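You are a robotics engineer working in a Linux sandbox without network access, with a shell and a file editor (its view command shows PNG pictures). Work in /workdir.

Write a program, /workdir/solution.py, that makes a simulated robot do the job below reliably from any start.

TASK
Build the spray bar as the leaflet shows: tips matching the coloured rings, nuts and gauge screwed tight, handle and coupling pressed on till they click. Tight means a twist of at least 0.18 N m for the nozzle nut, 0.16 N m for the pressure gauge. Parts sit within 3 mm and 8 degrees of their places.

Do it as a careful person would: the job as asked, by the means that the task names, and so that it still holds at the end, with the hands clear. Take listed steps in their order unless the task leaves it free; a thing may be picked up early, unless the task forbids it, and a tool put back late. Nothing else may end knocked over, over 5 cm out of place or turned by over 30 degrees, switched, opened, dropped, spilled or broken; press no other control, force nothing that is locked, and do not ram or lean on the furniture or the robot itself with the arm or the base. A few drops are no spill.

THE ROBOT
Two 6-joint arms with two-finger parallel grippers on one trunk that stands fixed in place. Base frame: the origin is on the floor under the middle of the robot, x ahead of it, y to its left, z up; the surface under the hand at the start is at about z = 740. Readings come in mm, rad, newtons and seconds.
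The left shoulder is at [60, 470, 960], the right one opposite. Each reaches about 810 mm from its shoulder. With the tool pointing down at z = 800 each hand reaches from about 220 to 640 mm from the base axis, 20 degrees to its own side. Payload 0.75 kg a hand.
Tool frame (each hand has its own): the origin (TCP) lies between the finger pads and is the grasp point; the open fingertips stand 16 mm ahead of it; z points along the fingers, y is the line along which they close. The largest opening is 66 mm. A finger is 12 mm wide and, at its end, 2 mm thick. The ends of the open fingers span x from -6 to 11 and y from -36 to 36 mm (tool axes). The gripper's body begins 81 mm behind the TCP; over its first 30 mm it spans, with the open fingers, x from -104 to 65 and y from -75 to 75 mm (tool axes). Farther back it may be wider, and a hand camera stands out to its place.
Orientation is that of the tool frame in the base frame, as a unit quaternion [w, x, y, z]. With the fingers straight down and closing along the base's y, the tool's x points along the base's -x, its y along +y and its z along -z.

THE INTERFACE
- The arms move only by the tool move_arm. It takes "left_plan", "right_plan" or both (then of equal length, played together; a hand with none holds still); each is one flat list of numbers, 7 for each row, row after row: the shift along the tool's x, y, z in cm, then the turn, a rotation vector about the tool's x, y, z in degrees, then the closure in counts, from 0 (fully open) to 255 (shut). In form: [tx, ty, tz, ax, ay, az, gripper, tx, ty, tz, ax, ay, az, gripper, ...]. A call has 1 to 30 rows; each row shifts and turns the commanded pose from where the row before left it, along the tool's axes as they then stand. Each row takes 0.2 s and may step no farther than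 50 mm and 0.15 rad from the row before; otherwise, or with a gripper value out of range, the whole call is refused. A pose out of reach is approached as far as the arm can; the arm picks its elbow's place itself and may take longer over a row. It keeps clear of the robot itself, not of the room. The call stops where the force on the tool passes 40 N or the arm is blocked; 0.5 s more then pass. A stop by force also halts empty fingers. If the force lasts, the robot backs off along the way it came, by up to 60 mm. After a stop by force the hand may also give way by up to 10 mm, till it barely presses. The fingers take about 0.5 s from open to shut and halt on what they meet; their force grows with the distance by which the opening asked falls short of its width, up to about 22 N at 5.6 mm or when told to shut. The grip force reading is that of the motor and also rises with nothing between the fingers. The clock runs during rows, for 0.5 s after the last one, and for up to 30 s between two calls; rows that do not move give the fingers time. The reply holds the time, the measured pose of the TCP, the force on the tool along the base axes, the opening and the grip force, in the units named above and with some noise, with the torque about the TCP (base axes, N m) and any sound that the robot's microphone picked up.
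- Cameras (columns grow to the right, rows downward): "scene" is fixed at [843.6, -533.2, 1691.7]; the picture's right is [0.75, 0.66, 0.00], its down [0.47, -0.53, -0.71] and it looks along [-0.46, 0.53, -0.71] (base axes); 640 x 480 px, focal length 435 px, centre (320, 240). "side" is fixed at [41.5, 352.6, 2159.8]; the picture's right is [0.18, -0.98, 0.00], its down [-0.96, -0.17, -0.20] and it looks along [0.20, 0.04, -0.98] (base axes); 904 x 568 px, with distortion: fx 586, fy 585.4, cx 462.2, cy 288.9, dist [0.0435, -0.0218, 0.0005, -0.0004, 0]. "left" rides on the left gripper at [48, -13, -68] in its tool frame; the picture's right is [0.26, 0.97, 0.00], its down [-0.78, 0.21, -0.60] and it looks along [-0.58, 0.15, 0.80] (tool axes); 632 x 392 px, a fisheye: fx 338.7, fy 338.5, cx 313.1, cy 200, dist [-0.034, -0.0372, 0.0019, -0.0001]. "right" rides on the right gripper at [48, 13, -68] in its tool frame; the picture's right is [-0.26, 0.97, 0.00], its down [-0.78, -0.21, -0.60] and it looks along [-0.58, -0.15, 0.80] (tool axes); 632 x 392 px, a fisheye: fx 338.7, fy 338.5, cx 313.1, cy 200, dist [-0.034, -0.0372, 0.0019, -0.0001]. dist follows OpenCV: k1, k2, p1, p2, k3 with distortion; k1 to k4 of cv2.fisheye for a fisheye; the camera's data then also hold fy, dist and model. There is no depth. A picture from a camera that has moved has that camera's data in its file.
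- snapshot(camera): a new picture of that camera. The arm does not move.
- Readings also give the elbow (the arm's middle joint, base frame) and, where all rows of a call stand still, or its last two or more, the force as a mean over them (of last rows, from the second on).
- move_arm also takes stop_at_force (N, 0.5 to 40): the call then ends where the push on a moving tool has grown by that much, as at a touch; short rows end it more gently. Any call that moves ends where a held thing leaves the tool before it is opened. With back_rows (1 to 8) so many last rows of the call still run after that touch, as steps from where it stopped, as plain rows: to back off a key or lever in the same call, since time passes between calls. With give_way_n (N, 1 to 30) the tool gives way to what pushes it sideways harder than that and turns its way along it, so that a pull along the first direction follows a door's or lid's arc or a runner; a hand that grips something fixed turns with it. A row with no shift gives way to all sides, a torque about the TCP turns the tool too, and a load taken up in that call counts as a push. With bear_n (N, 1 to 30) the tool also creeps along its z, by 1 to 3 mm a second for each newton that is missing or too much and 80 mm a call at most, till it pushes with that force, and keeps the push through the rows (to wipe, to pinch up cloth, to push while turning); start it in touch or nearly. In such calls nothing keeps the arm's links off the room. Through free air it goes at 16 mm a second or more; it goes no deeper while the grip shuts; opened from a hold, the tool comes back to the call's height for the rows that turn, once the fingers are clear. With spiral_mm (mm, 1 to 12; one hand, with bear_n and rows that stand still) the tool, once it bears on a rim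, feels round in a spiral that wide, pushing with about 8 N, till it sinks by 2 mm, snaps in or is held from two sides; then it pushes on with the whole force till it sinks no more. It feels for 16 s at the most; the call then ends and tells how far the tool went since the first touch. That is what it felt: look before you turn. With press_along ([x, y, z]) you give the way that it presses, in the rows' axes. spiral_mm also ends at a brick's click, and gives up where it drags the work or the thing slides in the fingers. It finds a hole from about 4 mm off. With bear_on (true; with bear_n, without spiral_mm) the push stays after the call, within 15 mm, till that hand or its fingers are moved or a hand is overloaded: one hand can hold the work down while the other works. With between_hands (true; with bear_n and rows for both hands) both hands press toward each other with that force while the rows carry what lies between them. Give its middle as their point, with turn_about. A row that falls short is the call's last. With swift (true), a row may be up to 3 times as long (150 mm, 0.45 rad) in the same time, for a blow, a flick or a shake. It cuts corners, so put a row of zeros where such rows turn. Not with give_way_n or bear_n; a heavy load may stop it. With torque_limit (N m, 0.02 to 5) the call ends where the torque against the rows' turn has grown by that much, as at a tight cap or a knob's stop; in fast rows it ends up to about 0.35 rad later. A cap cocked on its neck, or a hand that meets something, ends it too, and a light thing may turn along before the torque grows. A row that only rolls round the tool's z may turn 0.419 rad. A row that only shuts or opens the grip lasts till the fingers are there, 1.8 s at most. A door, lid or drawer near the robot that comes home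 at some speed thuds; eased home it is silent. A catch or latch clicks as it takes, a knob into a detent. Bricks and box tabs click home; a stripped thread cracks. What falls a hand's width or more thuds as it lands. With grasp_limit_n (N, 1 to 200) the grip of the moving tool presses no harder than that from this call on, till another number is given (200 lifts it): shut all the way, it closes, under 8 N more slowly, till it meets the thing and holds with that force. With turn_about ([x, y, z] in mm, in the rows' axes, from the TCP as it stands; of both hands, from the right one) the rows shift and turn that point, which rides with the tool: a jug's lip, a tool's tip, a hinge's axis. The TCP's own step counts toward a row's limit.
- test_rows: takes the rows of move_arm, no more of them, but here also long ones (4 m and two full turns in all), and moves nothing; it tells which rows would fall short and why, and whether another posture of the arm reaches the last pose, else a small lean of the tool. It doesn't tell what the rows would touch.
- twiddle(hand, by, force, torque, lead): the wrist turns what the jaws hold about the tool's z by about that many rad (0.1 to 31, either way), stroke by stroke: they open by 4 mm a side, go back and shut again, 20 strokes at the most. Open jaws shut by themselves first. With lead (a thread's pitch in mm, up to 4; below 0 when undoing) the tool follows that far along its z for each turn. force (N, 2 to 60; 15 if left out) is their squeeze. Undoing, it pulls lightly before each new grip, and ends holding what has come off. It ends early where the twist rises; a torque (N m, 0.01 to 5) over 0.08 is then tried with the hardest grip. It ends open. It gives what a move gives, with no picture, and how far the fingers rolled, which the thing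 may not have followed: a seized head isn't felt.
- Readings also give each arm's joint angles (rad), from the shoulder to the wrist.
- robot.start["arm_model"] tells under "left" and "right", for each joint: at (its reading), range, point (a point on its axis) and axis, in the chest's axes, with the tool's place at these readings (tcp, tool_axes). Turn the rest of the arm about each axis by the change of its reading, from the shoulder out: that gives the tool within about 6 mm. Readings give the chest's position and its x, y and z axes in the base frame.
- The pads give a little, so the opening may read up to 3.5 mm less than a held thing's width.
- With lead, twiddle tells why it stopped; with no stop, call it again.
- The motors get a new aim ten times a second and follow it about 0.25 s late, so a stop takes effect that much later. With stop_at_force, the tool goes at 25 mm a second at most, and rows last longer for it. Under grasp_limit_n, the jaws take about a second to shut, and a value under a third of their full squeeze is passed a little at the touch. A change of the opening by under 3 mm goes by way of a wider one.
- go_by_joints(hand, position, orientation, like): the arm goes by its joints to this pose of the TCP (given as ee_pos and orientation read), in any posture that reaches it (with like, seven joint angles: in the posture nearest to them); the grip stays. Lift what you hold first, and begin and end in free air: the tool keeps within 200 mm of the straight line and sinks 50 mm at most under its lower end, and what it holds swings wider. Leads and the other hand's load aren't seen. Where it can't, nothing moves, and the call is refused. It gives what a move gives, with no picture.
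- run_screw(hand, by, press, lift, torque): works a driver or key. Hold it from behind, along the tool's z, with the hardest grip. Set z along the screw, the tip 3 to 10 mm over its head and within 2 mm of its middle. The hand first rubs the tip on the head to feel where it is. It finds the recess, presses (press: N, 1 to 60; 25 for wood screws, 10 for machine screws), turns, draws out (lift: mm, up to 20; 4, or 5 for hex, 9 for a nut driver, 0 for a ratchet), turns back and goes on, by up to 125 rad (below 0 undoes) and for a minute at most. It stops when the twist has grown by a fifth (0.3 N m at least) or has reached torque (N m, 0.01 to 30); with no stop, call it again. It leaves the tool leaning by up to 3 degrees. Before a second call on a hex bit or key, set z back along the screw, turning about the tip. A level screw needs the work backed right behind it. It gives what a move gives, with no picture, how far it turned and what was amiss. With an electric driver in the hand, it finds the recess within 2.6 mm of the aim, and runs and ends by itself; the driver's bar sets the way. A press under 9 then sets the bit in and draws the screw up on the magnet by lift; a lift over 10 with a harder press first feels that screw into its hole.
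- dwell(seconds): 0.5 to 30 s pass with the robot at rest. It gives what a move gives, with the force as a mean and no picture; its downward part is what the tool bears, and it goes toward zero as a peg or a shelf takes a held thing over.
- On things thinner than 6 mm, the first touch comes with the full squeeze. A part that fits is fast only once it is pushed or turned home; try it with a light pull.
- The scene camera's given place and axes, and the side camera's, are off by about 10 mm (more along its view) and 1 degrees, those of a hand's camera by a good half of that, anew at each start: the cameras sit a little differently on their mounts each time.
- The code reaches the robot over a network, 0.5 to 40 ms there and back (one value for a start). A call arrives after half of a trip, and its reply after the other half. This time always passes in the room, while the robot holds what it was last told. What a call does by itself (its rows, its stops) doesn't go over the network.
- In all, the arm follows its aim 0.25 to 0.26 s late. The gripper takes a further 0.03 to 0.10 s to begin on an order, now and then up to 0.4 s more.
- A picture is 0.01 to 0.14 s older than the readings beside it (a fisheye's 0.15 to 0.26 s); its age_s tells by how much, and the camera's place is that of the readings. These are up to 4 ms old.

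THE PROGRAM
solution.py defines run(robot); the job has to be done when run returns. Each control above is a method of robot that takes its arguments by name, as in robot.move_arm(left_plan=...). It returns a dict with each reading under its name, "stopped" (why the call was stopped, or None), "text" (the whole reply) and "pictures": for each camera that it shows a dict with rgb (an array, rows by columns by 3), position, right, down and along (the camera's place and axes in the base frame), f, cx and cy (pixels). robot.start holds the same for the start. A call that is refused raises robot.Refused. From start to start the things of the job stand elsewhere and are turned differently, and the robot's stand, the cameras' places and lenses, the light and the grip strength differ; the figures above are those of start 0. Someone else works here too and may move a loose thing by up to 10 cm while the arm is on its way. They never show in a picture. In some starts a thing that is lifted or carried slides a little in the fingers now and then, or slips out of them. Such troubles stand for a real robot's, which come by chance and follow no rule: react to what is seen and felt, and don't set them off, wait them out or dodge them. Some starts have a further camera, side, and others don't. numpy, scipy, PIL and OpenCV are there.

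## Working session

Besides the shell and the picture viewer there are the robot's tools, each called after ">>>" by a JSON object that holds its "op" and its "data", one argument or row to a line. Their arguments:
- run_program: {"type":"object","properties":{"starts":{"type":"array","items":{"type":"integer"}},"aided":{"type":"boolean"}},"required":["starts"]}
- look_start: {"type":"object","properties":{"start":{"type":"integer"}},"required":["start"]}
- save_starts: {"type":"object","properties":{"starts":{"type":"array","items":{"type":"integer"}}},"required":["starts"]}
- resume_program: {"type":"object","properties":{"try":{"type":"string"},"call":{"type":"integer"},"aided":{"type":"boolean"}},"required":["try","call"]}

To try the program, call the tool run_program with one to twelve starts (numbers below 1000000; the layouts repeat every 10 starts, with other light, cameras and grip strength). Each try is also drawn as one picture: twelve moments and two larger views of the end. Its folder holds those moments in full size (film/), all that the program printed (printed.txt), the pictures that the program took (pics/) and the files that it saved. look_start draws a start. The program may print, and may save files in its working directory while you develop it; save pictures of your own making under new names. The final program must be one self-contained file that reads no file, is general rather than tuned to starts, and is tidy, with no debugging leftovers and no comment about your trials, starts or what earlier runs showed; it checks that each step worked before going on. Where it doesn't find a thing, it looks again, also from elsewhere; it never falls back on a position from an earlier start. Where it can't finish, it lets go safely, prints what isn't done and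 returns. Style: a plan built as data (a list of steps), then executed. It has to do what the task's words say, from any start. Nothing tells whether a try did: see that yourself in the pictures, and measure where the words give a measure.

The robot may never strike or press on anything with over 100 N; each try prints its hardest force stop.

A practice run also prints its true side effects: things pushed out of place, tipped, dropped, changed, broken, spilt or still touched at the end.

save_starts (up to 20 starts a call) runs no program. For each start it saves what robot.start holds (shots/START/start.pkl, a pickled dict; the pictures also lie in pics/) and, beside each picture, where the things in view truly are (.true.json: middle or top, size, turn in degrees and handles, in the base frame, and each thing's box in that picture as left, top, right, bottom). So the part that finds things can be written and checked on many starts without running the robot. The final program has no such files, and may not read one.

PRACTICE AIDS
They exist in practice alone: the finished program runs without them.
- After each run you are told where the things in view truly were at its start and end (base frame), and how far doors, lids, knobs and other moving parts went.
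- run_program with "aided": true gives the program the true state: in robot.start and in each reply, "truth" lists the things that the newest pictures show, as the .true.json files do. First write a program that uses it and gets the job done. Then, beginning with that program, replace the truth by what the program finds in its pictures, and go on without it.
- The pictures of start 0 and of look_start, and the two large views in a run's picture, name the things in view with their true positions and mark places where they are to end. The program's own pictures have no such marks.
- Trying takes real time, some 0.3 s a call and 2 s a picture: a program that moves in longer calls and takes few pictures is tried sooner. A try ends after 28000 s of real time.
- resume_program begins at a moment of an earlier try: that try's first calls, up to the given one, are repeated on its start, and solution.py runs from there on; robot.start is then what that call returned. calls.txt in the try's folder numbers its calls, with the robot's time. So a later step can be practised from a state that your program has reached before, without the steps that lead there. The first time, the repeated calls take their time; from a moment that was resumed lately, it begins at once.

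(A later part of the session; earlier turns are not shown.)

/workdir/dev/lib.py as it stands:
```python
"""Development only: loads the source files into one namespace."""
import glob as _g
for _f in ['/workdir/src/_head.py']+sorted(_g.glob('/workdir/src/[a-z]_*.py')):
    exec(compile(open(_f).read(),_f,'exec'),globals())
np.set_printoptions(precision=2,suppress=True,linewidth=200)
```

```bash
cd /workdir; cat src/_head.py src/g_arm.py src/h_finding.py src/j_bench.py
```

```text
"""Builds the spray bar as the leaflet shows."""

import functools
import itertools
import math
from collections.abc import Callable
from dataclasses import dataclass, field

import cv2
import numpy as np
from numpy.linalg import inv, norm
from scipy.spatial.transform import Rotation
# ---------------------------------------------------------------- moving one arm

@dataclass(eq=False)
class Load:
    kind: Kind
    frame: np.ndarray       # in the tool's frame
    width: float


class Arm:
    """Drives a soft arm in the board's frame, taking up the slack that friction leaves in each joint."""

    SLACK = np.array([2.5, 15.0, 9.0, 3.0, 3.5, 3.0]) / 1000     # half of each joint's dead band
    PUSHING = np.array([0.0, -1.0, 1.0, 0.0, -1.0, 1.0])       # the joints' ways while screwing something down
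    SAG = np.array([0.0, -20.0, 2.0, 0.0, 0.0, 0.0]) / 1000

    def __init__(self, robot, side):
        self.robot, self.side = robot, side
        self.chain = Chain(robot.start, side)
        self.model = self.load = self.last_view = None
        self.intent, self.failures = None, []   # the tool's frames at which it is to work, and at which that failed
        self.closure, self.parked, self.heard = 0.0, False, ""
        self._read(robot.start)
        self._forget_aim(np.zeros(6))

    @property
    def tool(self):
        return self.model.tool(self.angles)

    @property
    def cargo(self):
        return [(self.load.kind.shape, self.tool @ self.load.frame)] if self.load else []

    @property
    def twist(self):
        """The torque with which the wrist turns what it holds, clockwise from above."""
        return -self.chain.forward(self.angles)[:3, 2] @ self.reply[self.side + "_torque"]

    @property
    def bears(self):
        """Whether something pushes the hand up harder than the joints' friction explains."""
        return self.reply[self.side + "_force"][2] > 7

    def _read(self, reply):
        self.reply = reply
        self.angles = self.chain.read(reply, self.side)
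        self.opening = reply[self.side + "_width"]
        self.heard += "".join(row for row in reply["text"].splitlines() if row.startswith("heard"))

    def _forget_aim(self, way):
        self.way = way
        self.aim = self.angles - self._lag(self.angles, way)

    def _lag(self, angles, way):
        """How far joints that last moved this way come to rest from their aim."""
        load = np.ones_like(angles)
        load[..., 1] = self.chain.loads(angles)[..., 0].clip(0.3)
        return (self.SAG - way * self.SLACK) * load

    def look(self):
        picture = self.robot.snapshot(camera=self.side)["pictures"][self.side]
        self.last_view = View(picture, self.angles, self.opening)
        return self.last_view

    def given_mount(self):
        """The camera's frame on the hand as the robot states it."""
        start = self.robot.start
        picture = start["pictures"][self.side]
        axes = nearest_rotation(np.transpose([picture["right"], picture["down"], picture["along"]]))
        return inv(self.chain.forward(self.chain.read(start, self.side))) @ pose(axes, picture["position"])

    def send(self, aims, rest=0, **options):
        """Plays one row for each of the aims, and some still ones. Returns why it stopped, or None."""
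        frames = self.chain.forward(np.array([self.aim, *aims] + [aims[-1]] * rest))
        steps = gap(inv(frames[:-1]) @ frames[1:], np.eye(4))
        rows = np.column_stack([steps[:, :3] / 10, np.degrees(steps[:, 3:]), np.full(len(steps), self.closure)])
        for chunk in np.array_split(rows, -(-len(rows) // 30)):
            self._read(self.robot.move_arm(**{self.side + "_plan": chunk.round(5).ravel().tolist()}, **options))
            if self.reply["stopped"] or "out of reach" in self.reply["text"]:
                self._forget_aim(np.zeros(6))
                return self.reply["stopped"] or "out of reach"
        self.aim = aims[-1]
        return None

    def follow(self, path, pace=1.0, rest=0, gain=1.0, way=None, **options):
        """Goes through a dense list of angles and slows down at its end; pace 1 is about 220 mm a second."""
        path = np.vstack([self.angles, path])
        moves = np.diff(path, axis=0)
        moving = np.ptp(path, axis=0) > 6e-4
        ways = [np.sign(moves[np.argmax(np.abs(moves) > 2e-5, 0), range(6)])]
        for move in moves:
            ways.append(np.where(np.abs(move) > 2e-5, np.sign(move), ways[-1]))
        if way is not None:
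            ways, moving = [way] * len(path), True
        aims = np.where(moving, path - self._lag(path, np.array(ways)), self.aim)
        frames = self.chain.forward(aims)
        steps = gap(frames[1:], frames[:-1])
        length = np.r_[0, np.cumsum(np.maximum(norm(steps[:, :3], axis=1) / 46, norm(steps[:, 3:], axis=1) / 0.138))]
        shares = np.r_[[0.5] * (pace > 1), np.ones(int(length[-1] / pace + 0.2)), 0.6, 0.25]
        times = np.r_[0, np.cumsum(shares)] / shares.sum() * length[-1]
        rows = np.column_stack([np.interp(times, length, aim) for aim in aims.T])
        stopped = self.send(rows, rest, **options)
        if not stopped:
            self.way = np.where(moving, ways[-1], self.way)
            self.aim = self.aim + gain * moving * (self.angles - self._lag(self.angles, self.way) - self.aim)
        return stopped

    def straight(self, start, goal):
        step = gap(goal, start)
        return self.model.angles(line(start, goal, 2 + int(norm(step[:3]) / 4 + norm(step[3:]) / 0.03)))

    def glide(self, goal, **options):
        return self.follow(self.straight(self.tool, goal), **options)

    def swing_to(self, goal):
        """Goes to the tool's frame as the robot reads it, by the shortest way of the joints."""
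        return self.follow(np.linspace(self.angles, self.chain.inverse(goal), 60)[1:], rest=1)

    def miss(self, goal, point=PAD):
        """How far a point on the tool is from where it would be with the tool at the goal."""
        return apply(self.tool, point) - apply(goal, point)

    def open_to(self, width):
        self.closure = float(np.clip(255 * (1 - width / 66), 0, 255))

    def close(self, force=200):
        self.open_to(0)
        return self.send([self.aim], grasp_limit_n=force)

    def release(self, width):
        """Stops pushing, then opens."""
        self.load = None
        self.follow([self.angles], way=np.zeros(6), gain=0)
        self.open_to(width)
        return self.send([self.aim + 1e-4], rest=2)
# ---------------------------------------------------------------- finding the loose parts and the easel

BENCH_X, BENCH_Y = (-264, 330), (-540, 620)


def toned(colours, tone):
    """How strongly colours have a tone; 1 more stands for a clear difference."""
    hue, saturation, value = np.moveaxis(cv2.cvtColor(colours, cv2.COLOR_RGB2HSV), -1, 0)
    vividness = saturation * value / (value + 30)
    if tone == "white":
        return 3.0 * np.log(value * (1 - saturation) + 30)
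    if tone == "dark":
        return -2.5 * np.log(value + 30) - 8 * np.maximum(vividness - 0.15, 0)
    return 4.0 * vividness * np.exp(-(wrap(hue - tone, 360) / (12 if tone < 90 else 25)) ** 2 / 2)


def patches(view, kinds, others):
    """Where the bench shows a patch of a kind's tone and size: (kind, pixel), the strongest first."""
    grid = plane(BENCH_X, BENCH_Y, 12, 2.0)
    pixels = view.pixels(grid)
    colours = sample(view.image, pixels)
    free = np.float32(sample(view.free, pixels, cv2.INTER_NEAREST) * (norm(grid - view.eye, axis=2) < 560))
    circle = np.exp(2j * np.pi * np.arange(16) / 16)
    found = []
    for kind in kinds:
        share, tone = (cv2.GaussianBlur(layer, (0, 0), kind.size / 4) for layer in (free, free * toned(colours, kind.tone)))
        tone = np.where(share > 0.3, tone / (share + 1e-6), np.float32(-99))
        cells = np.argwhere((tone == cv2.dilate(tone, np.ones((int(kind.size) | 1,) * 2))) & (share > 0.7)
                            & (grid[..., 0] > BENCH_X[0] + 10))
        around = (cells @ [1j, 1])[:, None] + circle * (0.9 * kind.size + 2)
        around = sample(tone, np.stack([around.real, around.imag], -1), cv2.INTER_NEAREST, cv2.BORDER_REPLICATE)
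        around = np.sort(np.where(around > -99, around, 99), 1)
        strength = tone[tuple(cells.T)] - around[np.arange(len(cells)), np.sum(around < 99, 1) * 2 // 3]
        cells, strength = tuple(cells[strength > 0.5].T), strength[strength > 0.5]
        clear = view.shows(view.at_height(pixels[cells], -5), others, -3.0)
        found += [(value, kind, pixel) for value, pixel in zip(strength[clear], pixels[cells][clear])]
    return [patch[1:] for patch in sorted(found, key=lambda patch: -patch[0])]


def grounds(place, radius):
    """The levels that the bench has within a radius of the place."""
    return set(floor(place + radius * np.array([X + Y, X - Y, -X - Y, Y - X])))


def rest_priors(kind, frame, spread):
    """How well the frame of a part is known if it rests flat and, at the mat's edge, if it leans on that."""
    standing = abs(frame[2, 2]) > 0.99
    tilt, turn = 0.5 if standing else 3, 1 if standing and kind.round else 10
    priors = [trust((spread, spread, 0.7), (tilt, tilt, turn))]
    if len(grounds(frame[:3, 3], 18)) > 1 and (kind.base > 8 or not standing):
        priors.append(trust((spread, spread, 4), (12, 12, turn)))
    return priors


def grounded(view, shape, frame):
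    """The frame moved along the line of sight till the shape touches the bench."""
    points, way = apply(frame, shape.edges[:, :3]), frame[:3, 3] - view.eye
    levels = np.minimum(floor(points + 2 * (X + Y)), floor(points - 2 * (X + Y)))
    return shift(way * np.max(levels - points[:, 2]) / way[2]) @ frame


def filled(view, shape, frame):
    """The share of the shape's silhouette that differs in colour from what lies around it."""
    eye = apply(inv(frame), view.eye)
    outline = view.pixels(apply(frame, shape.outline(eye)[:, :3]))
    border = 0.2 * np.ptp(outline, axis=0).max()
    pixels = np.stack(np.meshgrid(*np.linspace(outline.min(0) - border, outline.max(0) + border, 26).T), -1)
    inside = shape.covers(eye, apply(inv(frame), view.eye + 900 * view.rays(pixels.reshape(-1, 2))), 0.0)
    inside = np.uint8(inside.reshape(26, 26))
    near, far = (cv2.dilate(inside, np.ones((size, size))) for size in (3, 7))
    free = sample(view.free, pixels, cv2.INTER_NEAREST) > 0
    colours = np.sqrt(sample(view.image, pixels) + 20)
    within, around = colours[free & (inside > 0)], colours[free & (far > near)]
    if min(len(within), len(around)) < 10:
        return 0.0
    return np.mean(np.tanh(np.quantile(norm(within[:, None] - around, axis=2), 0.15, axis=1) / 1.5) ** 2)


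def rate_part(view, kind, start, expected, priors, others):
    """Fits a part; the score also counts how well it is filled and how likely its posture is."""
    fits = [fit_edges([(view, kind.shape)], start, prior, (4, 3, 2, 1.5), others, expected) for prior in priors]
    for leaning in fits[1:]:
        leaning.score *= 0.9
        leaning.frame = grounded(view, kind.shape, leaning.frame)
    fit = max(fits, key=lambda fit: fit.score)
    if fit.count:
        fit.score *= (filled(view, kind.shape, fit.frame) ** 0.4 * min(1, 1.2 * fit.seen)
                      * np.interp(fit.frame[2, 2], (-1, 0.5, 1), (0.75, 0.88, 1)))
    return fit


def recognise(view, kind, pixel, others):
    """The fit of a part of this kind that shows at the pixel, standing or else lying."""
    best = Fit(np.eye(4))
    for tilts, tries in (((0,), 4), (kind.rests, 6)):
        starts = []
        for tilt, ground in itertools.product(tilts, (0, TABLE)):
            count = 16 if tilt % 180 else 1 if kind.round else 8
            height = kind.resting(tilt)[2, 3]
            place = view.at_height(pixel, ground + height) - Z * height
            if ground in grounds(place, 0.5 * kind.size):
                for frame in kind.resting(tilt, np.arange(count) * np.pi / 8, place):
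                    priors = rest_priors(kind, frame, 0.45 * kind.size)
                    draws, seeds = (300, 3) if count == 1 else (60, 1)
                    frames, scores = scan(view, kind.shape, frame, priors[-1], draws, seeds=seeds)
                    starts += [(score, start, frame, priors) for score, start in zip(scores, frames)]
        for start in sorted(starts, key=lambda start: -start[0])[:tries]:
            best = max(best, rate_part(view, kind, *start[1:], others), key=lambda fit: fit.score)
        if best.score > 0.66:
            break
    return best


def find_parts(view, kinds, others, known=()):
    """The parts that a view shows on the bench, as pairs of kind and fit; known pairs of kind and frame come first."""
    found = [(kind, rate_part(view, kind, frame, frame, rest_priors(kind, frame, 4), others)) for kind, frame in known]

    def hidden(pixel, parts):
        return not view.shows(view.at_height([pixel], -5), [(kind.shape, fit.frame) for kind, fit in parts], -1.5)[0]

    places = [(kind, view.pixels(frame[:3, 3]), norm(frame[:3, 3] - view.eye) < 200) for kind, frame in known]
    for kind, pixel, near in places + [(*patch, False) for patch in patches(view, kinds, others)[:30]]:
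        if near or not hidden(pixel, [pair for pair in found if pair[1].score > 0.6]):
            found.append((kind, recognise(view, kind, pixel, others)))
    parts = []
    for kind, fit in sorted(found, key=lambda pair: -pair[1].score * pair[0].size ** 0.3):
        if fit.score > 0.3 and not hidden(view.pixels(fit.frame[:3, 3]), parts):
            parts.append((kind, fit))
    return parts


def find_easel(views):
    """The frame of the leaflet's easel, from where the bright sheet borders on the table."""
    edges = EASEL.edges[::2]
    inward = 5 * np.cross(SHEET[:3, 0], edges[:, 3:])
    places = plane((125, 290), (-180, 180), 0, 5.0).reshape(-1, 3)
    frames = pose(spin(Z, np.radians(np.arange(-20, 21, 2.0)))[:, None], places).reshape(-1, 4, 4)
    scores = np.zeros(len(frames))
    for view, part in itertools.product(views, np.array_split(np.arange(len(frames)), 8)):
        paper = np.log(view.image.min(2) + 20) - 2 * np.ptp(view.image, axis=2) / (view.image.max(2) + 20)
        inside, outside = (view.pixels(apply(frames[part], edges[:, :3] + side * inward)) for side in (1, -1))
        free = sample(view.free, inside, cv2.INTER_NEAREST) * sample(view.free, outside, cv2.INTER_NEAREST)
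        scores[part] += np.sum(free * np.clip(sample(paper, inside) - sample(paper, outside), -1, 1), 1)
    return fit_edges([(view, EASEL) for view in views], frames[scores.argmax()], trust((5, 5, 0.3), (0.3, 0.3, 2)),
                     (6, 4, 3, 2))
# ---------------------------------------------------------------- what is known of the bench

@dataclass(eq=False)
class Part:
    kind: Kind
    frame: np.ndarray
    belief: float = 0.0     # the running mean of its scores in the views that should show it
    merit: float = 0.0      # how good the sighting was that its frame comes from
    fresh: bool = False     # whether the latest view showed it

    @property
    def place(self):
        return self.frame[:3, 3]

    @property
    def body(self):
        return self.kind.shape, self.frame


def nearness(eye, points):
    """How surely a camera makes out a part at this distance."""
    return np.interp(norm(points - eye, axis=-1), (170, 300, 480, 560), (0.85, 0.55, 0.35, 0))


def levelled(frame):
    """The frame's shift along the mat and its turn about the vertical."""
    return pose(spin(Z, np.arctan2(frame[1, 0], frame[0, 0])), frame[:3, 3] * (1, 1, 0))


class Bench:
    """The bar, the easel and the loose parts in the board's frame, kept up to date from the pictures."""

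    CELLS = plane((-230, 320), (-500, 600), 10, 30).reshape(-1, 3)

    def __init__(self):
        self.bar, self.easel, self.base = np.eye(4), None, None
        self.built = BAR                    # the bar with what has been put on it
        self.loose = []
        self.wanted = list(KINDS)
        self.unseen = np.ones(len(self.CELLS))
        self.ring_votes = np.zeros((len(NOZZLES), len(TIPS)))

    def fixtures(self):
        level = np.eye(4)
        return [(BOARD, level), (LABEL, level), (SHIRTS, level), (STAND, self.base), (EASEL, self.easel),
                (self.built, self.bar)]

    def parts(self, kind=None, belief=0.2):
        return [part for part in self.loose if part.belief > belief and kind in (None, part.kind)]

    def bodies(self, without=None):
        """All that stands on the bench, save for what is at the given place."""
        return self.fixtures() + [part.body for part in self.parts(belief=0.15)
                                  if without is None or flat_distance(part.place, without) > 14]

    def follow_bar(self, view, held):
        """The bar's frame as a view shows it; keeps up with the bar if it has slid."""
        others = self.fixtures()[:-1] + held
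        fit = locate(view, self.built, self.bar, trust((3, 3, 0.5), (0.15, 0.15, 0.6)), others, 0, 0)
        if fit.score < 0.4 and fit.seen > 0.15:
            moved = locate(view, self.built, self.bar, trust((30, 30, 0.5), (0.15, 0.15, 5)), others, 4000, 1)
            if moved.score > 0.5 and moved.count > 80:
                fit = moved
        if fit.score < 0.35 or fit.count < 40:
            return self.bar
        self.bar = levelled(fit.frame)
        return fit.frame

    def read_rings(self, view, held):
        for votes, y in zip(self.ring_votes, NOZZLES):
            points = apply(self.bar, rim(14.3, RING_TOP + 0.3).at(0, y).edges[:, :3])
            points = points[view.shows(points, self.bodies() + held, 0.0)]
            if len(points) > 5:
                colours = sample(view.image, view.pixels(points[None]))
                votes += [np.sum(np.tanh(toned(colours, tip.tone)) * nearness(view.eye, points)) for tip in TIPS]

    def ring_tips(self):
        """The kind of tip that each ring asks for; None where its colour isn't clear yet."""
        return [TIPS[votes.argmax()] if votes.max() > 2 + 2 * np.median(votes) else None for votes in self.ring_votes]

    def _clarity(self, view, part, held):
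        points = apply(part.frame, part.kind.shape.outline(apply(inv(part.frame), view.eye))[:, :3])
        if not view.shows(points).any():
            return 0.0
        return np.mean(view.shows(points, self.bodies(part.place) + held, 1.5)) ** 3 * nearness(view.eye, part.place)

    def take_stock(self, view, held):
        """Brings the list of loose parts in line with what a view shows."""
        weights = {part: self._clarity(view, part, held) for part in self.loose}
        known = [(part.kind, part.frame) for part in self.parts() if weights[part] > 0.15]
        scores = {}
        for kind, fit in find_parts(view, self.wanted, self.fixtures() + held, known):
            twins = [part for part in self.loose if part.kind is kind and part not in scores]
            part = min(twins, key=lambda part: flat_distance(part.place, fit.frame[:3, 3]), default=None)
            if part is None or flat_distance(part.place, fit.frame[:3, 3]) > 18:
                part = Part(kind, fit.frame)
                self.loose.append(part)
            scores[part] = fit.score
            weights[part] = max(self._clarity(view, Part(kind, fit.frame), held), 0.2)
            if weights[part] * fit.score > 0.7 * part.merit:
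                part.frame, part.merit = fit.frame, weights[part] * fit.score
        for part, weight in weights.items():
            part.belief += weight * (scores.get(part, 0.0) - part.belief)
            part.fresh = part in scores
        self.loose = self.parts(belief=0.08)
        self.unseen *= 1 - view.shows(self.CELLS, self.bodies() + held) * nearness(view.eye, self.CELLS)

    def suspect(self, place, reach):
        """Makes the surroundings of a place the first to be searched."""
        self.unseen = 0.15 + self.unseen / 2 + 2 * np.exp(-(flat_distance(self.CELLS, place) / reach) ** 2 / 2)
```

```bash
cd /workdir; cat src/d_things.py src/i_room.py; cat dev/harness.py; cat dev/u6.py; cat dev/tools.py
```

```text
# ---------------------------------------------------------------- the fingers, the bar and its parts

FINGER_EDGES = (ridge((8.7, 0, 16), (-1.1, 0, 16), 2) + ridge((-1.5, 0.1, 15), (-21, 5.45, -39.4), 4)
                + ridge((8.9, 2.44, 15), (16.2, 18.56, -21.7), 3))
FINGER_MIDDLE = np.array([3.0, 4.0, -4.0])
FINGER_HULLS = [
    np.array([(8.7, 0, 16), (-1.1, 0, 16), (8.7, 2, 16), (-1.1, 2, 16), (-23, 6, -45), (-23, 16, -45),
              (17.5, 21.5, -28), (20, 6, -45)]),
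    np.array([(x, y, z) for y in (12, 27) for x, z in ((20, -36), (25.3, -40), (27.3, -46.5), (25.3, -53))]
             + [(x, y, z) for y in (7, 26) for x, z in ((-25, -45), (-25, -90), (22, -90))]),
]

PAD = np.array([3.0, 0.0, 16.0])    # midway between the fingertips
HAND = sum([block((x0 / 2 + x1 / 2, 0, z0 / 2 + z1 / 2), (x1 - x0, 2 * y, z1 - z0), edged=False)
            for x0, x1, y, z0, z1 in [(-20, 20, 76, -111, -73), (-33, 28, 40, -111, -77), (46, 64, 21, -96, -77),
                                      (-65, 28, 15, -135, -111), (20, 46, 14, -94, -85)]],
           block((-86, 0, -118), (43, 44, 24), spin(Y, 0.43), edged=False) + drum(32, -250, -135))

MAT_HEIGHT, TABLE = 748, -8
MAT = np.array([(-239.0, -424.8), (119.4, -424.8), (119.4, 474.2), (-239.0, 474.2)])
HOLDERS = ([(-115, 87 + 52 * i, 11, 12, 6.5) for i in range(5)]
           + [(-115, -35 - 52 * i, 10.3, 8, 5.8) for i in range(5)] + [(65, -325, 11, 14, 6.1)])
BOARD = sum([tube(radius, 0, top, bore).at(x, y) for x, y, radius, top, bore in HOLDERS]
            + [ridge((*a, 0), (*b, 0), 9) for a, b in zip(MAT, np.roll(MAT, 1, 0))], Shape())
LABEL = block((-228.5, 385, -1), (18, 166, 2), edged=False)
STAND = block((152, 0, 849), (40, 1200, 2), edged=False)     # in the base frame; the arms keep clear of it
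SHIRTS = block((150, 650, 10), (330, 300, 40), edged=False) + block((430, 650, 50), (240, 340, 120), edged=False)

SHEET = pose(spin(Y, np.radians(30)), (0, 0, TABLE))
EASEL = (block(apply(SHEET, (1, 0, 148.5)), (2, 420, 297), SHEET[:3, :3], edged=False)
         + block((222, 0, 120), (2, 420, 297), SHEET[:3, :3].T, edged=False)
         + sum([ridge(*apply(SHEET, ends), 8) for ends in
                ([(0, -210, 150), (0, -210, 0)], [(0, -210, 0), (0, 210, 0)], [(0, 210, 0), (0, 210, 150)])], Shape()))

NOZZLES = [-140, -70, 0, 70, 140]
BAR_TOP, RING_TOP, NOZZLE_TOP = 50, 52, 78
PORT, VALVE, INLET = -215, 213, 275
FEET = (-176, 236)
BAR = sum([(rim(17.5, RING_TOP) + rim(11, RING_TOP) + tube(11, RING_TOP, NOZZLE_TOP, 6.8)).at(0, y) for y in NOZZLES]
          + [tube(11, BAR_TOP, 66, 7).at(0, PORT),
             (drum(12, BAR_TOP, 62) + rim(12, BAR_TOP) + block((0, 0, 69), (6, 10, 10))).at(0, VALVE),
             (drum(8, 58, 74) + drum(8, 74, 81, 6.3) + rim(6.3, 81)).at(0, INLET),
             block((0, INLET, 54), (20, 20, 8), edged=False)]
          + [block((0, y, 7), (100, 28, 14), edged=False) for y in FEET],
          block((0, 28.5, 32), (39, 547, 36), edged=False))


def floor(points):
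    """The height of the mat or the table under the points."""
    points = np.asarray(points)[..., :2]
    return np.where(np.all((points > MAT[0]) & (points < MAT[2]), -1), 0.0, TABLE)


def wing(side):
    corners = [(8.8, 0.3), (16, 0.5), (25.8, 8.3), (25.8, 21.6), (17.9, 21.6), (8.8, 15.5)]
    return sum([ridge((x, side * a[0], a[1]), (x, side * b[0], b[1]))
                for x in (-3.1, 3.1) for a, b in zip(corners, corners[1:])]
               + [ridge((-3.1, side * y, z), (3.1, side * y, z)) for y, z in corners[2:5]],
               block((0, side * 21.8, 15), (6.2, 8, 13.3), edged=False)
               + block((0, side * 13.3, 8.5), (6.2, 9, 14.5), edged=False))


@dataclass(eq=False)
class Kind:
    """A kind of loose part. Its frame lies on its axis where it is gripped, so far above its foot."""

    name: str
    shape: Shape
    foot: float
    tone: object        # "white", "dark" or a hue in degrees
    size: float         # the radius of the patch that has this tone
    rests: tuple        # the tilts in degrees at which it can lie, besides standing
    grips: tuple        # each: width, turn about the axis, height in its frame, fingertips beyond that
    round: bool = True

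    def __post_init__(self):
        self.base = norm(self.shape.edges[self.shape.edges[:, 2] < 0.1, :2], axis=1).max()
        self.shape = self.shape.at(0, 0, -self.foot)

    def resting(self, tilt, heading=0.0, place=(0, 0, 0)):
        """Its frames when it rests at a place with this tilt."""
        turn = spin(Y, np.radians(tilt))
        height = -np.min(self.shape.edges[:, :3] @ turn[2])
        return pose(spin(Z, heading) @ turn, place + Z * height)


STRAINER = Kind("strainer", drum(5.5, 0, 24) + rim(5.5, 0) + rim(9.6, 24) + tube(9.5, 24, 32.7, 6.2),
                28.4, "white", 9, (82, 180), ((19, 0, 0, 3.5),))
TIPS = [Kind(colour + " tip", drum(4.6, 0, 6) + rim(4.6, 0) + rim(9.5, 6) + tube(9.5, 6, 8.7, 6.4)
             + drum(6.4, 8.7, 20) + drum(6.4, 20, 22.4, 5) + rim(5, 22.4), 7.4, hue, 9, (105, 180),
             ((12.8, 0, 8.5, 3.5),))
        for colour, hue in (("red", 3), ("yellow", 50), ("blue", 215))]
NUT = Kind("nut", rim(15.5, 0) + rim(12, 0) + tube(15.5, 0, 24, 6.8), 12, "dark", 15, (90, 180),
           ((31, 0, 0, 7), (31, 0, 6, 6)))
GAUGE = Kind("gauge", drum(5.1, 0, 24.8) + rim(5.1, 0) + drum(24.8, 24.8, 44.5) + rim(24.8, 24.8) + rim(23.7, 46.1),
             34, "white", 23, (52, 90, 180), ((50, 0, 0, 9),))
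COUPLING = Kind("coupling", drum(14.9, 0, 25) + rim(14.9, 0) + rim(9.5, 0) + rim(14.9, 25) + drum(13.9, 25, 35.6)
                + rim(13.9, 35.6) + rim(6.6, 40.7) + tube(6.6, 40.7, 58, 3.5), 19, 132, 15, (90,), ((30, 0, 0, 6),))
HANDLE = Kind("handle", block((0, 0, 7.75), (15.8, 17.6, 15.5)) + wing(1) + wing(-1),
              9, 23, 11, (90, 180), ((51.6, 0, 3, 3.5), (15.8, np.pi / 2, 0, 5)), round=False)
KINDS = [STRAINER, *TIPS, NUT, GAUGE, COUPLING, HANDLE]
# ---------------------------------------------------------------- room for the hand

@functools.cache
def finger_points(opening):
    points = []
    for hull in FINGER_HULLS:
        shares = np.linspace(0, 1, 9)[:, None, None, None]
        between = (hull[:, None] + shares * (hull - hull[:, None])).reshape(-1, 3)
        points.append(between[np.unique((between / (6, 9, 7)).round(), axis=0, return_index=True)[1]])
    points = np.vstack(points + FINGER_HULLS) + Y * opening / 2
    return np.vstack([points, points * (1, -1, 1)])


class Room:
    """Height maps of what stands on the bench, grown by several margins."""

    CORNER, STEP, CELLS = np.array([-480.0, -760.0]), 2.0, (520, 800)
    MARGINS = (2, 5, 9, 15, 24)
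    PRICES = np.array([np.inf, 4.0, 1.2, 0.4, 0.1, 0.0])     # by how many of the margins are kept
    BODY = HAND.skin(15.0)

    def __init__(self, bodies, seat=None):
        """What is stacked at the seat, if one is given, does not count."""
        heights = np.full(self.CELLS, -99, np.float32)
        for shape, frame in bodies:
            points = apply(frame, shape.points)
            if seat is not None:
                points = points[(flat_distance(points, seat) > 27) | (points[:, 2] < RING_TOP + 1)]
            np.maximum.at(heights, self._cells(points), points[:, 2])
        self.maps = [cv2.dilate(heights, cv2.getStructuringElement(cv2.MORPH_ELLIPSE, (margin + 1 | 1,) * 2))
                     + 0.6 * margin for margin in self.MARGINS]

    def _cells(self, points):
        cells = np.int32((points[..., :2] - self.CORNER) / self.STEP + 0.5)
        return cells[..., 0].clip(0, self.CELLS[0] - 1), cells[..., 1].clip(0, self.CELLS[1] - 1)

    def free(self, points):
        """How far each point is from the nearest thing."""
        return self.STEP * cv2.distanceTransform(np.uint8(self.maps[0] < -50), cv2.DIST_L2, 5)[self._cells(points)]

    def kept(self, frames, points, above):
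        """How many of the margins the points keep in each frame; none unless so far above the bench."""
        points = apply(np.float32(frames), np.float32(points))
        cells = self._cells(points)
        going = np.flatnonzero(np.all(points[..., 2] > floor(points) + above, 1))
        kept = np.zeros(len(frames), int)
        for heights in self.maps:
            going = going[np.all(points[going, :, 2] > heights[cells[0][going], cells[1][going]], 1)]
            kept[going] += 1
        return kept

    def price(self, tools, opening):
        """What it costs in room to have the hand at these frames with its fingers this far apart."""
        price = self.PRICES[self.kept(tools, finger_points(opening), 1.0)]
        fits = np.isfinite(price)
        price[fits] += self.PRICES[np.maximum(self.kept(tools[fits], self.BODY, 5.0) - 1, 0)] - self.PRICES[-2]
        return price
"""Development only: runs the sources with logging and checkpoints."""
import lib, pickle, time, sys, traceback
from lib import *
from rec import Rec
G=lib.__dict__; R=None; LOG=None
def log(*a):
    print('[%d %.0fs]'%(R.n,R.t),*a,file=LOG,flush=True)
class R2(Rec):
    t=0
    def dump(s,name,kw,r):
        if isinstance(r,dict) and 'time' in r: s.t=r['time']
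        Rec.dump(s,name,kw,r)
def f3(v): return '(%s)'%' '.join('%.1f'%x for x in v)
def wrap_(owner,name,after=None,before=None):
    old=getattr(owner,name) if not isinstance(owner,dict) else owner[name]
    def new(*a,**k):
        c=before(*a,**k) if before else None; t=time.process_time(); r=old(*a,**k)
        if after: after(r,c,time.process_time()-t,*a,**k)
        return r
    static=not isinstance(owner,dict) and isinstance(owner.__dict__.get(name),staticmethod)
    if isinstance(owner,dict): owner[name]=new
    else: setattr(owner,name,staticmethod(new) if static else new)
FITS=[]
def a_place(r,c,dt,m,view,*a): 
    g=gap(m.tool(view.angles),c); log('  board %s %.2f/%d moved %s'%(r,view.board.score,view.board.count,f3(g[:3])))
def a_look(r,c,dt,job,arm,stock=True):
    view,bar=r; b=job.bench
    R.note('view',(view.frame,None))
    for shape,f in [(b.built,bar)]+arm.cargo+[p.body for p in b.loose if stock and p.fresh]: R.note('fit',(view.frame,shape,f))
    log('  look',arm.side,'bar',f3(bar[:3,3]),'%.2f'%np.degrees(np.arctan2(bar[1,0],bar[0,0])),'cpu %.1f'%dt,*(['%s %.2f %s%s'%(p.kind.name,p.belief,f3(p.place),' t%.0f'%np.degrees(np.arccos(min(1,p.frame[2,2]))) if p.frame[2,2]<.995 else '') for p in b.loose if p.fresh] if stock else []))
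def a_locate(r,c,dt,view,shape,*a,**k): FITS.append(r)
def a_study(r,c,dt,arm,view):
    g=gap(arm.load.frame,c); log('  load',f3(arm.load.frame[:3,3]),'change',f3(g[:3]),f3(np.degrees(g[3:])),'wide %.2f/%d'%(FITS[-1].score,FITS[-1].count))
def a_bar(r,c,dt,b,view,held): log('  barfit',['%.2f/%d'%(f.score,f.count) for f in FITS[c:]])
def a_glide(r,c,dt,arm,goal,**k):
    h=arm.side; log('  glide to',f3(apply(goal,PAD)),'miss',f3(arm.miss(goal)),'Fz',arm.reply[h+'_force'][2],'w',arm.opening,r or '',arm.heard)
def a_go(r,c,dt,job,arm,goal,*a): log(' go',arm.side,f3(goal[:3,3]),'lean %.0f'%np.degrees(angle_between(goal[:3,2],-Z)),'miss',f3(arm.miss(goal)),'q',arm.angles)
def a_route(r,c,dt,route,*a,**k): log(' route',route.kind.name,f3(route.part.place),route.arm.side,'cost %.1f'%route.cost,'goals',len(route.goals),'cpu %.1f'%dt)
def a_follow(r,c,dt,arm,path,*a,**k):
    if sys._getframe(2).f_code.co_name=='tighten':
        goal=arm.model.tool(path[-1]); h=arm.side
        log('  stroke q5 %.2f'%arm.angles[5],'twist %.2f'%arm.twist,'miss',f3(arm.miss(goal)),'lag5 %.0f'%((arm.angles-arm.aim)[5]*1000),'F',arm.reply[h+'_force'],'T',arm.reply[h+'_torque'],'w',arm.opening,r or '',arm.heard)
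def a_close(r,c,dt,arm,*a): log('  closed',arm.opening,arm.reply[arm.side+'_gripper_force'],f3(apply(arm.tool,PAD)))
def a_mount(r,c,dt,job,seat,frame): log(' mounted',seat.kind.name,f3(frame[:3,3]),'%.2f/%d'%(FITS[-1].score,FITS[-1].count),f3(FITS[-1].frame[:3,3]),'tilt %.1f'%np.degrees(angle_between(FITS[-1].frame[:3,2],Z)))
wrap_(Calibration,'place',a_place,lambda m,view,*a:m.tool(view.angles))
wrap_(Hands,'look',a_look); wrap_(G,'locate',a_locate); wrap_(Hands,'_study_load',a_study,lambda arm,view:arm.load.frame)
wrap_(Bench,'follow_bar',a_bar,lambda *a:len(FITS)); wrap_(Arm,'glide',a_glide); wrap_(Hands,'_go',a_go); wrap_(Route,'__init__',a_route)
wrap_(Arm,'follow',a_follow); wrap_(Arm,'close',a_close); wrap_(Job,'_mount',a_mount)
wrap_(G,'find_mount',lambda r,c,dt,*a:log('mount %.2f'%r[1],f3(r[0][:3,3])))
wrap_(G,'find_easel',lambda r,c,dt,*a:log('easel %.2f'%r.score,f3(r.frame[:3,3])))
for n in('set_aside','make_room','slide_bar'): wrap_(Job,n,None,lambda job,*a,n=n:log(n,*[(x.kind.name,f3(x.place)) for x in a if isinstance(x,Part)]))
_tr=Trouble.__init__
def _trouble(s,*a): _tr(s,*a); log('TROUBLE',*a)
Trouble.__init__=_trouble
SHARED={**{k.name:k for k in KINDS},'BAR':BAR}
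class P(pickle.Pickler):
    def persistent_id(s,o):
        if o is R: return 'robot'
        if isinstance(o,(Kind,Shape)): return next((n for n,v in SHARED.items() if v is o),None)
class U(pickle.Unpickler):
    def persistent_load(s,n): return R if n=='robot' else SHARED[n]
def begin(robot):
    global R,LOG
    R=R2(robot); LOG=open('trace.txt','w'); return R
def keep(job,plan,name):
    for a in job.arms:
        if a.last_view is not None: a.last_view.image=a.last_view.soft=a.last_view.rgb=None
    with open(name,'wb') as f: P(f).dump((R.n,job,plan))
def restore(path):
    R.n,job,plan=U(open(path,'rb')).load(); return job,plan
def main(robot,resume=None,until=None,only=None):
    begin(robot); t0=time.time()
    try:
        if resume: job,plan=restore(resume)
        else: job=Job(R); plan=make_plan(job,job.survey())
        if only: plan=[s for s in plan if any(o in s.words for o in only)]
        while plan and not (until and until in plan[0].words):
            log('STEP',plan[0].words); keep(job,plan,'ck%d.pkl'%R.n)
            if not carry_out(job,plan[0]): break
            plan.pop(0)
        log('END'); keep(job,plan,'ck%d.pkl'%R.n)
        job.free_hands()
        for arm in job.arms: job.park(arm)
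        print('left:',len(plan),'real %.0f s'%(time.time()-t0))
    except Exception: log(traceback.format_exc()); print(traceback.format_exc()[-400:])
from tools import *
job,plan=checkpoint('023_start42',266); arm=job.arms[0]; b=job.bench; L=arm.load
print(L.frame, np.degrees(angle_between(L.frame[:3,2],-Z)))
room=Room(b.bodies()); spots=free_spots(job.arms,room,True,6)+free_spots(job.arms,room,False,4); print(np.array(spots)[:,:2].tolist())
for tilt in (0,-.175,.175,-.3,.3):
    F=np.concatenate([likenesses(L.kind,L.kind.resting(0,0,s))@pose(spin(Y,tilt)) for s in spots]); T=F@inv(L.frame)
    lean=np.degrees(angle_between(T[:,:3,2],-Z)); q=arm.model.angles(T)
    print(tilt,'lean %.0f'%lean.mean(),'allowed',arm.chain.allows(q).sum(),'finger',np.bincount(room.kept(T,finger_points(27),1.)),'body',np.bincount(room.kept(T,Room.BODY,5.)),'low %.1f %.1f'%(apply(T[0],Room.BODY)[:,2].min(),apply(T[0],finger_points(27))[:,2].min()),np.sort(hand_costs(arm,room,T,L.width))[:3])
G=resting_goals(job.arms,room,L.kind)
for g in G[:6]:
    T=g.frames@inv(L.frame); print('lean %.0f'%np.degrees(angle_between(T[0,:3,2],-Z)),'low %.1f %.1f'%(apply(T[0],Room.BODY)[:,2].min(),apply(T[0],finger_points(27))[:,2].min()))
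print([(p.kind.name,p.place.round().tolist(),round(p.belief,2)) for p in b.loose])
from lib import *
from rec import load
from PIL import Image, ImageDraw
import pickle,time,sys
def nominal_mount(st,h):
    ch=Chain(st,h); p=st['pictures'][h]
    return inv(ch.forward(ch.read(st,h)))@pose(nearest_rotation(np.transpose([p['right'],p['down'],p['along']])),p['position'])
def logviews(run):
    L=load('/workdir/runs/'+run); st=L[0][3]; out=[]; ch={h:Chain(st,h) for h in('left','right')}; last=st
    for n,name,kw,r in L:
        if isinstance(r,dict) and 'left_ee_pos' in r: last=r
        if name=='snapshot' and kw['camera'] in ch:
            h=kw['camera']; v=View(r['pictures'][h],ch[h].read(last,h),last[h+'_width']); v.h=h; v.n=n
            v.frame=ch[h].forward(v.angles)@nominal_mount(st,h); out.append(v)
    return out,st
def draw(v,items=(),s=1.5,mask=False,text=None,crop=None,gamma=1):
    im=v.rgb.copy() if gamma==1 else np.uint8(255*(v.rgb/255.)**gamma)
    im=cv2.resize(im,None,fx=s,fy=s,interpolation=cv2.INTER_CUBIC)
    if mask:
        cs,_=cv2.findContours(cv2.resize(v.free,None,fx=s,fy=s,interpolation=cv2.INTER_NEAREST),cv2.RETR_LIST,cv2.CHAIN_APPROX_NONE); cv2.drawContours(im,cs,-1,(0,255,255),1)
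    for shape,T in items:
        eye=apply(inv(T),v.eye); e=shape.outline(eye); P=apply(T,e[:,:3])
        if v.free is not None: P=P[v.shows(P)]
        for u,w in (v.pixels(P)+.5)*s-.5: cv2.circle(im,(int(round(u)),int(round(w))),1,(255,0,255),-1)
    if crop is not None:
        P,r=crop; u,w=(v.pixels(np.array(P,float))+.5)*s; im=np.array(Image.fromarray(im).crop((int(u-r*s),int(w-r*s),int(u-r*s)+int(2*r*s),int(w-r*s)+int(2*r*s))))
    if text: cv2.putText(im,text,(4,14),0,0.45,(0,255,255),1,cv2.LINE_AA)
    return im
def save(ims,cols,name='a'):
    h=max(i.shape[0] for i in ims); w=max(i.shape[1] for i in ims); W=np.zeros((h*((len(ims)+cols-1)//cols),w*cols,3),np.uint8)
    for k,i in enumerate(ims): W[k//cols*h:k//cols*h+i.shape[0],k%cols*w:k%cols*w+i.shape[1]]=i
    Image.fromarray(W).save(f'/workdir/v/{name}.png')
def calibrate(runs,verbose=False):
    V=[]
    for run in runs:
        v,st=logviews(run); V+=v
    cal={}
    for h in('left','right'):
        vs=[v for v in V if v.h==h]; pick={round(v.opening):v for v in vs if v.opening>30}
        M,sc=find_mount(list(pick.values()),nominal_mount(st,h)); c=cal[h]=Calibration(Chain(st,h),M)
        for v in vs:
            v.mask_fingers(M); t=time.time(); c.tweak=np.eye(4); pred=c.tool(v.angles); v.ok=c.place(v,BOARD+BAR)
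            g=gap(c.tool(v.angles),pred)
            if verbose: print(h,v.n,v.ok,'%.2f %4d'%(v.board.score,v.board.count),g[:3],np.degrees(g[3:]),'%.2f'%(time.time()-t))
        if verbose: print(c.errors[:3],np.degrees(c.errors[3:12]),c.errors[12:15],np.degrees(c.errors[15:]),inv(c._parts(c.errors)[0])[:3,3])
        for v in vs:
            c.tweak=np.eye(4); v.frame=c.camera(v.angles); n=len(c.sightings)
            if v.ok: c.place(v,BOARD+BAR); del c.sightings[n:]
    return V,cal
def cached(name='t5.pkl'):
    V,cal=pickle.load(open('/workdir/dev/'+name,'rb'))
    for v in V: thaw(v)
    return V,cal
def best_views(V,P,n=8):
    P=np.array(P,float); c=[v for v in V if v.ok and v.shows(P+np.array([[0,0,0],[12,0,0],[-12,0,0],[0,12,0],[0,-12,0.]])).all() and not BOARD.covers(v.eye,P[None])[0]]
    return sorted(c,key=lambda v:norm(v.eye-P))[:n]
def ortho_view(v,P,r=40,res=0.25,gamma=.7):
    """picture resampled on the vertical plane through P that faces the camera"""
    P=np.array(P,float); side=unit(np.cross(Z,v.eye-P)); s=np.arange(-r,r,res)
    G=P+s[None,:,None]*side-s[:,None,None]*Z
    im=np.uint8(255*(sample(v.image,v.pixels(G),cv2.INTER_CUBIC).clip(0,255)/255)**gamma).copy()
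    for k in range(-r,r,10): i=int((k+r)/res); cv2.line(im,(i,0),(i,6),(0,255,255)); cv2.line(im,(0,i),(6,i),(0,255,255))
    cv2.putText(im,'%d el%.0f d%.0f'%(v.n,np.degrees(np.arcsin(unit(v.eye-P)[2])),norm(v.eye-P)),(10,20),0,.45,(0,255,255))
    return im
from scipy.optimize import least_squares
from scipy.spatial import cKDTree
def fit_dims(vs,build,p,fixed=(),reaches=(6,5,4,3,2,2,1.5),others=()):
    p=dict(p); keys=[k for k in p if k not in fixed]
    def proj(v,shape,T,vis=False):
        eye=apply(inv(T),v.eye); e=shape.outline(eye)
        if vis:
            e=e[~shape.covers(eye,e[:,:3])]; e=e[v.shows(apply(T,e[:,:3]))]
            for o in others: e=e[~o.covers(v.eye,apply(T,e[:,:3]),0.)]
        P=apply(T,e[:,:3]); uv=v.pixels(P); return P,uv,unit(v.pixels(P+.05*e[:,3:]@T[:3,:3].T)-uv)@[[0,1],[-1,0]]
    for R in reaches:
        sh,T=build(p); ms=[]
        for v in vs:
            P,uv,n=proj(v,sh,T,True); o,w=v.find_edges(uv,n,R); ms.append((P,uv+n*o[:,None],w))
        def res(x):
            sh,T=build({**p,**{k:p[k]+d for k,d in zip(keys,x)}}); r=[]
            for v,(P,m,w) in zip(vs,ms):
                Q,uv,n=proj(v,sh,T); i=cKDTree(Q).query(P)[1]; r.append(((uv[i]-m)*n[i]).sum(1)*np.sqrt(w))
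            return np.r_[np.concatenate(r),x*.5]
        x=np.zeros(len(keys))
        for _ in range(2):
            r,J=slope(res,x,1e-3); J[np.abs(J).max(1)>30]=0; W=1/(1+(r/(.3*R))**2); x=x-np.linalg.solve(J.T*W@J,J.T*W@r)
        for k,d in zip(keys,x): p[k]+=d
    print({k:round(float(v),2) for k,v in p.items()},'med %.2f'%np.median(np.abs(r)))
    return p,build(p)
def closeups(vs,shape,T,P,r,n=5,px=280):
    out=[]
    for v in vs[:n]:
        rp=r/norm(v.eye-P)*338; out.append(draw(v,[(shape,T)],s=px/2/rp,crop=(P,rp),gamma=.7)[:px,:px])
    return out+[np.zeros((9,9,3),np.uint8)]*(n-len(out))
def noted(run):
    """views of a run with the frames and fits that were noted"""
    L=load('/workdir/runs/'+run); out=[]; last=None
    for n,name,kw,r in L:
        if isinstance(r,dict) and 'left_ee_pos' in r: last=r
        if name=='snapshot' and kw['camera'] in('left','right'):
            h=kw['camera']; v=View(r['pictures'][h],None,last[h+'_width']); v.h=h; v.n=n; v.items=[]; v.note=None; out.append(v)
        if name=='note' and kw['name']=='view': out[-1].frame,out[-1].note=r
        if name=='note' and kw['name']=='fit': out[-1].items.append(r[1:])
    return out
def surveys(name='s1.pkl'):
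    D=pickle.load(open('/workdir/dev/'+name,'rb'))
    for V,cal in D.values():
        for v in V: thaw(v)
    return D
def thaw(v):
    v.image=cv2.GaussianBlur(v.rgb.astype(np.float32),(0,0),0.5); v.soft=np.sqrt(cv2.GaussianBlur(v.image,(0,0),1.8)+20)
def checkpoint(run,n):
    import harness,glob,io
    ns=sorted(int(f.split('ck')[-1][:-4]) for f in glob.glob('/workdir/runs/%s/ck*.pkl'%run)); k=max(x for x in ns if x<=n)
    return harness.U(open('/workdir/runs/%s/ck%d.pkl'%(run,k),'rb')).load()[1:]
def view_at(run,n,V=None):
    job,plan=checkpoint(run,n); v=next(v for v in (V or noted(run)) if v.n==n)
    arm=next(a for a in job.arms if a.side==v.h); v.mask_fingers(arm.model.mount); return v,job,arm
```

```bash
cd /workdir; cat dev/sum.py; cat dev/ed.py; cat dev/rec.py; python dev/sum.py 023_start43 | cut -c1-220; head -30 runs/023_start43/calls.txt
```

```text
"""short digest of a trace"""
import sys,re
for run in sys.argv[1:]:
    print('==',run); rows=open('/workdir/runs/'+run+'/trace.txt').read().splitlines(); cur=None; out=[]
    for r in rows:
        m=re.match(r'\[(\d+) (\d+)s\]\s*(.*)',r)
        if not m: out.append('\n   '+r); continue
        n,t,x=m.groups()
        if x.startswith('STEP'): out.append('\n%s %ss %s:'%(n,t,x[5:].replace('put a ','').replace(' in nozzle','').replace(' on nozzle','')))
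        elif x.startswith('route'): g=re.match(r'route .*\((.*)\) (\w+) cost (\S+)',x); p=g[1].split(); out.append(' %s(%.0f,%.0f)%s'%(g[2][0].upper(),float(p[0]),float(p[1]),g[3]))
        elif x.startswith('TROUBLE'): out.append(' !!%s[%s]'%(x[8:],n))
        elif x.startswith(('set_aside','make_room','slide_bar','END','recheck')): out.append(' '+x)
        elif x.startswith('mounted'): g=re.search(r'\) (\S+)/.*tilt (\S+)',x); out.append(' ok %s t%s'%(g[1],g[2]))
        elif x.startswith('stroke'): last=x
        elif x.startswith('closed'): out.append(' c%s'%x.split()[1])
        elif x.startswith('go'):
            l=int(re.search(r'lean (\d+)',x)[1])
            out.append(' g%s'%(l if l>12 else ''))
    print(''.join(out))
def sub(name,*pairs):
    import glob
    p,=glob.glob('/workdir/src/'+name+'_*.py'); s=open(p).read()
    for a,b in zip(pairs[::2],pairs[1::2]):
        if isinstance(a,tuple):
            i=s.index(a[0]); j=s.index(a[1],i) if a[1] else len(s); s=s[:i]+b+s[j:]
        else:
            assert s.count(a)==1,(s.count(a),a); s=s.replace(a,b)
    open(p,'w').write(s)
"""Development only: records every call and reply."""
import pickle, time, numpy as np
class Rec:
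    def __init__(s, robot):
        s.r=robot; s.start=robot.start; s.Refused=robot.Refused; s.n=0
        s.f=open('log.pkl','wb'); s.dump('start',{},robot.start)
    def dump(s,name,kw,r):
        pickle.dump((s.n,name,kw,r),s.f); s.f.flush()
    def note(s,name,data):
        s.dump('note',{'name':name},data)
    def __getattr__(s,name):
        def call(**kw):
            r=getattr(s.r,name)(**kw); s.n+=1; s.dump(name,kw,r); return r
        return call
def load(run):
    import glob
    if isinstance(run,int): run=glob.glob(f'/workdir/runs/{run:03d}_*')[0]
    out=[]
    with open(run+'/log.pkl','rb') as f:
        while True:
            try: out.append(pickle.load(f))
            except (EOFError,pickle.UnpicklingError): break
    return out
== 023_start43

13 22s lay out the parts: g g g g g g g18 g g g13 g g g g
39 82s strainer 1: R(-185,247)2.3 g g24 c18.0 g25 ok 0.73 t0.9
57 118s strainer 2: L(48,368)4.0 g g c18.0 g R(-178,102)0.0 g g c17.7 g ok 0.71 t2.3
97 179s strainer 3: L(-169,388)3.4 g g35 c17.6 g35 ok 0.68 t1.2
116 210s strainer 4: L(122,451)1.2 g20 c17.8 g20 g24 ok 0.73 t3.3
142 248s strainer 5: L(161,289)0.9 g16 c18.0 g15 ok 0.60 t2.1
162 277s red tip 1: R(-159,-139)0.0 g g c11.8 g ok 0.73 t0.5
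179 303s yellow tip 2: R(-187,25)0.0 g c11.7 g ok 0.68 t0.5
198 329s blue tip 3: R(-145,-322)0.0 g c11.8 g ok 0.72 t0.7
214 351s yellow tip 4: R(-62,-276)0.5 g c11.7 g ok 0.44 t3.8
230 375s red tip 5: R(98,-294)2.1 g25 g25 c11.7 g25 ok 0.65 t0.4
248 402s nut 1: L(-19,386)4.0 g g c29.8 g g R(-177,65)0.0 g g c30.1 g ok 0.71 t0.7
287 465s tighten the nut 1: g c29.2 c29.8 c29.8 ok 0.52 t0.5
314 520s nut 2: L(-105,462)4.0 g g c30.0 g g R(-178,66)0.0 g g c30.0 g g ok 0.69 t0.7
358 588s tighten the nut 2: g c30.0 c29.7 c29.8 ok 0.51 t0.5
386 646s nut 3: L(132,398)2.7 g g15 c29.5 g35 g35 ok 0.65 t0.1
416 689s tighten the nut 3: g g c29.7 c30.0 c29.2 ok 0.50 t0.5
450 755s nut 4: L(-51,464)1.2 g g19 !!the nut is not as it was seen before[453] g13 L(88,205)1.7 g21 c0.0 !!the fingers did not close on the nut as they should[464] L(-51,464)2.1 g19 c29.4 g20 ok 0.67 t0.2
486 812s tighten the nut 4: g g20 c29.4 c29.2 c29.2 c29.2 c29.2 c29.2 c29.2 ok 0.47 t0.3
533 905s nut 5: g g g g g g g g14 g R(55,145)inf make_room ('nut', '(54.9 144.6 11.7)') slide_bar g c39.9 L(55,149)1.9 g c30.0 g ok 0.68 t0.2
580 978s tighten the nut 5: g c30.0 c29.2 c29.8 ok 0.55 t0.2
610 1040s put the gauge in its port: R(-193,-219)0.5 g g c48.4 g ok 0.66 t0.6
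631 1070s tighten the gauge: g c49.2 c49.2 c49.2 c49.2 ok 0.53 t0.2
686 1172s press the coupling on: R(150,-234)12.5 make_room ('coupling', '(150.4 -233.7 7.2)') g c28.3 g g R(-193,-320)7.6 g40 c28.3 g50 L(-215,44)0.0 g g c28.9 g ok 0.60 t0.4
750 1276s press the handle on: R(-83,-376)4.0 g g c15.3 g g L(-181,103)0.0 g g c15.3 g ok 0.54 t0.2 END g
1 2.0 s move_arm
2 2.0 s snapshot
3 5.6 s move_arm
4 5.6 s snapshot
5 9.0 s move_arm
6 9.0 s snapshot
7 12.9 s move_arm
8 15.2 s move_arm
9 15.2 s snapshot
10 18.8 s move_arm
11 18.9 s snapshot
12 22.2 s move_arm
13 22.3 s snapshot
14 33.2 s move_arm
15 33.3 s snapshot
16 37.2 s move_arm
17 39.0 s move_arm
18 39.1 s snapshot
19 41.6 s move_arm
20 41.7 s snapshot
21 44.3 s move_arm
22 47.0 s move_arm
23 47.0 s snapshot
24 51.8 s move_arm
25 51.8 s snapshot
26 56.4 s move_arm
27 56.4 s snapshot
28 60.3 s move_arm
29 60.4 s snapshot
30 65.4 s move_arm
```

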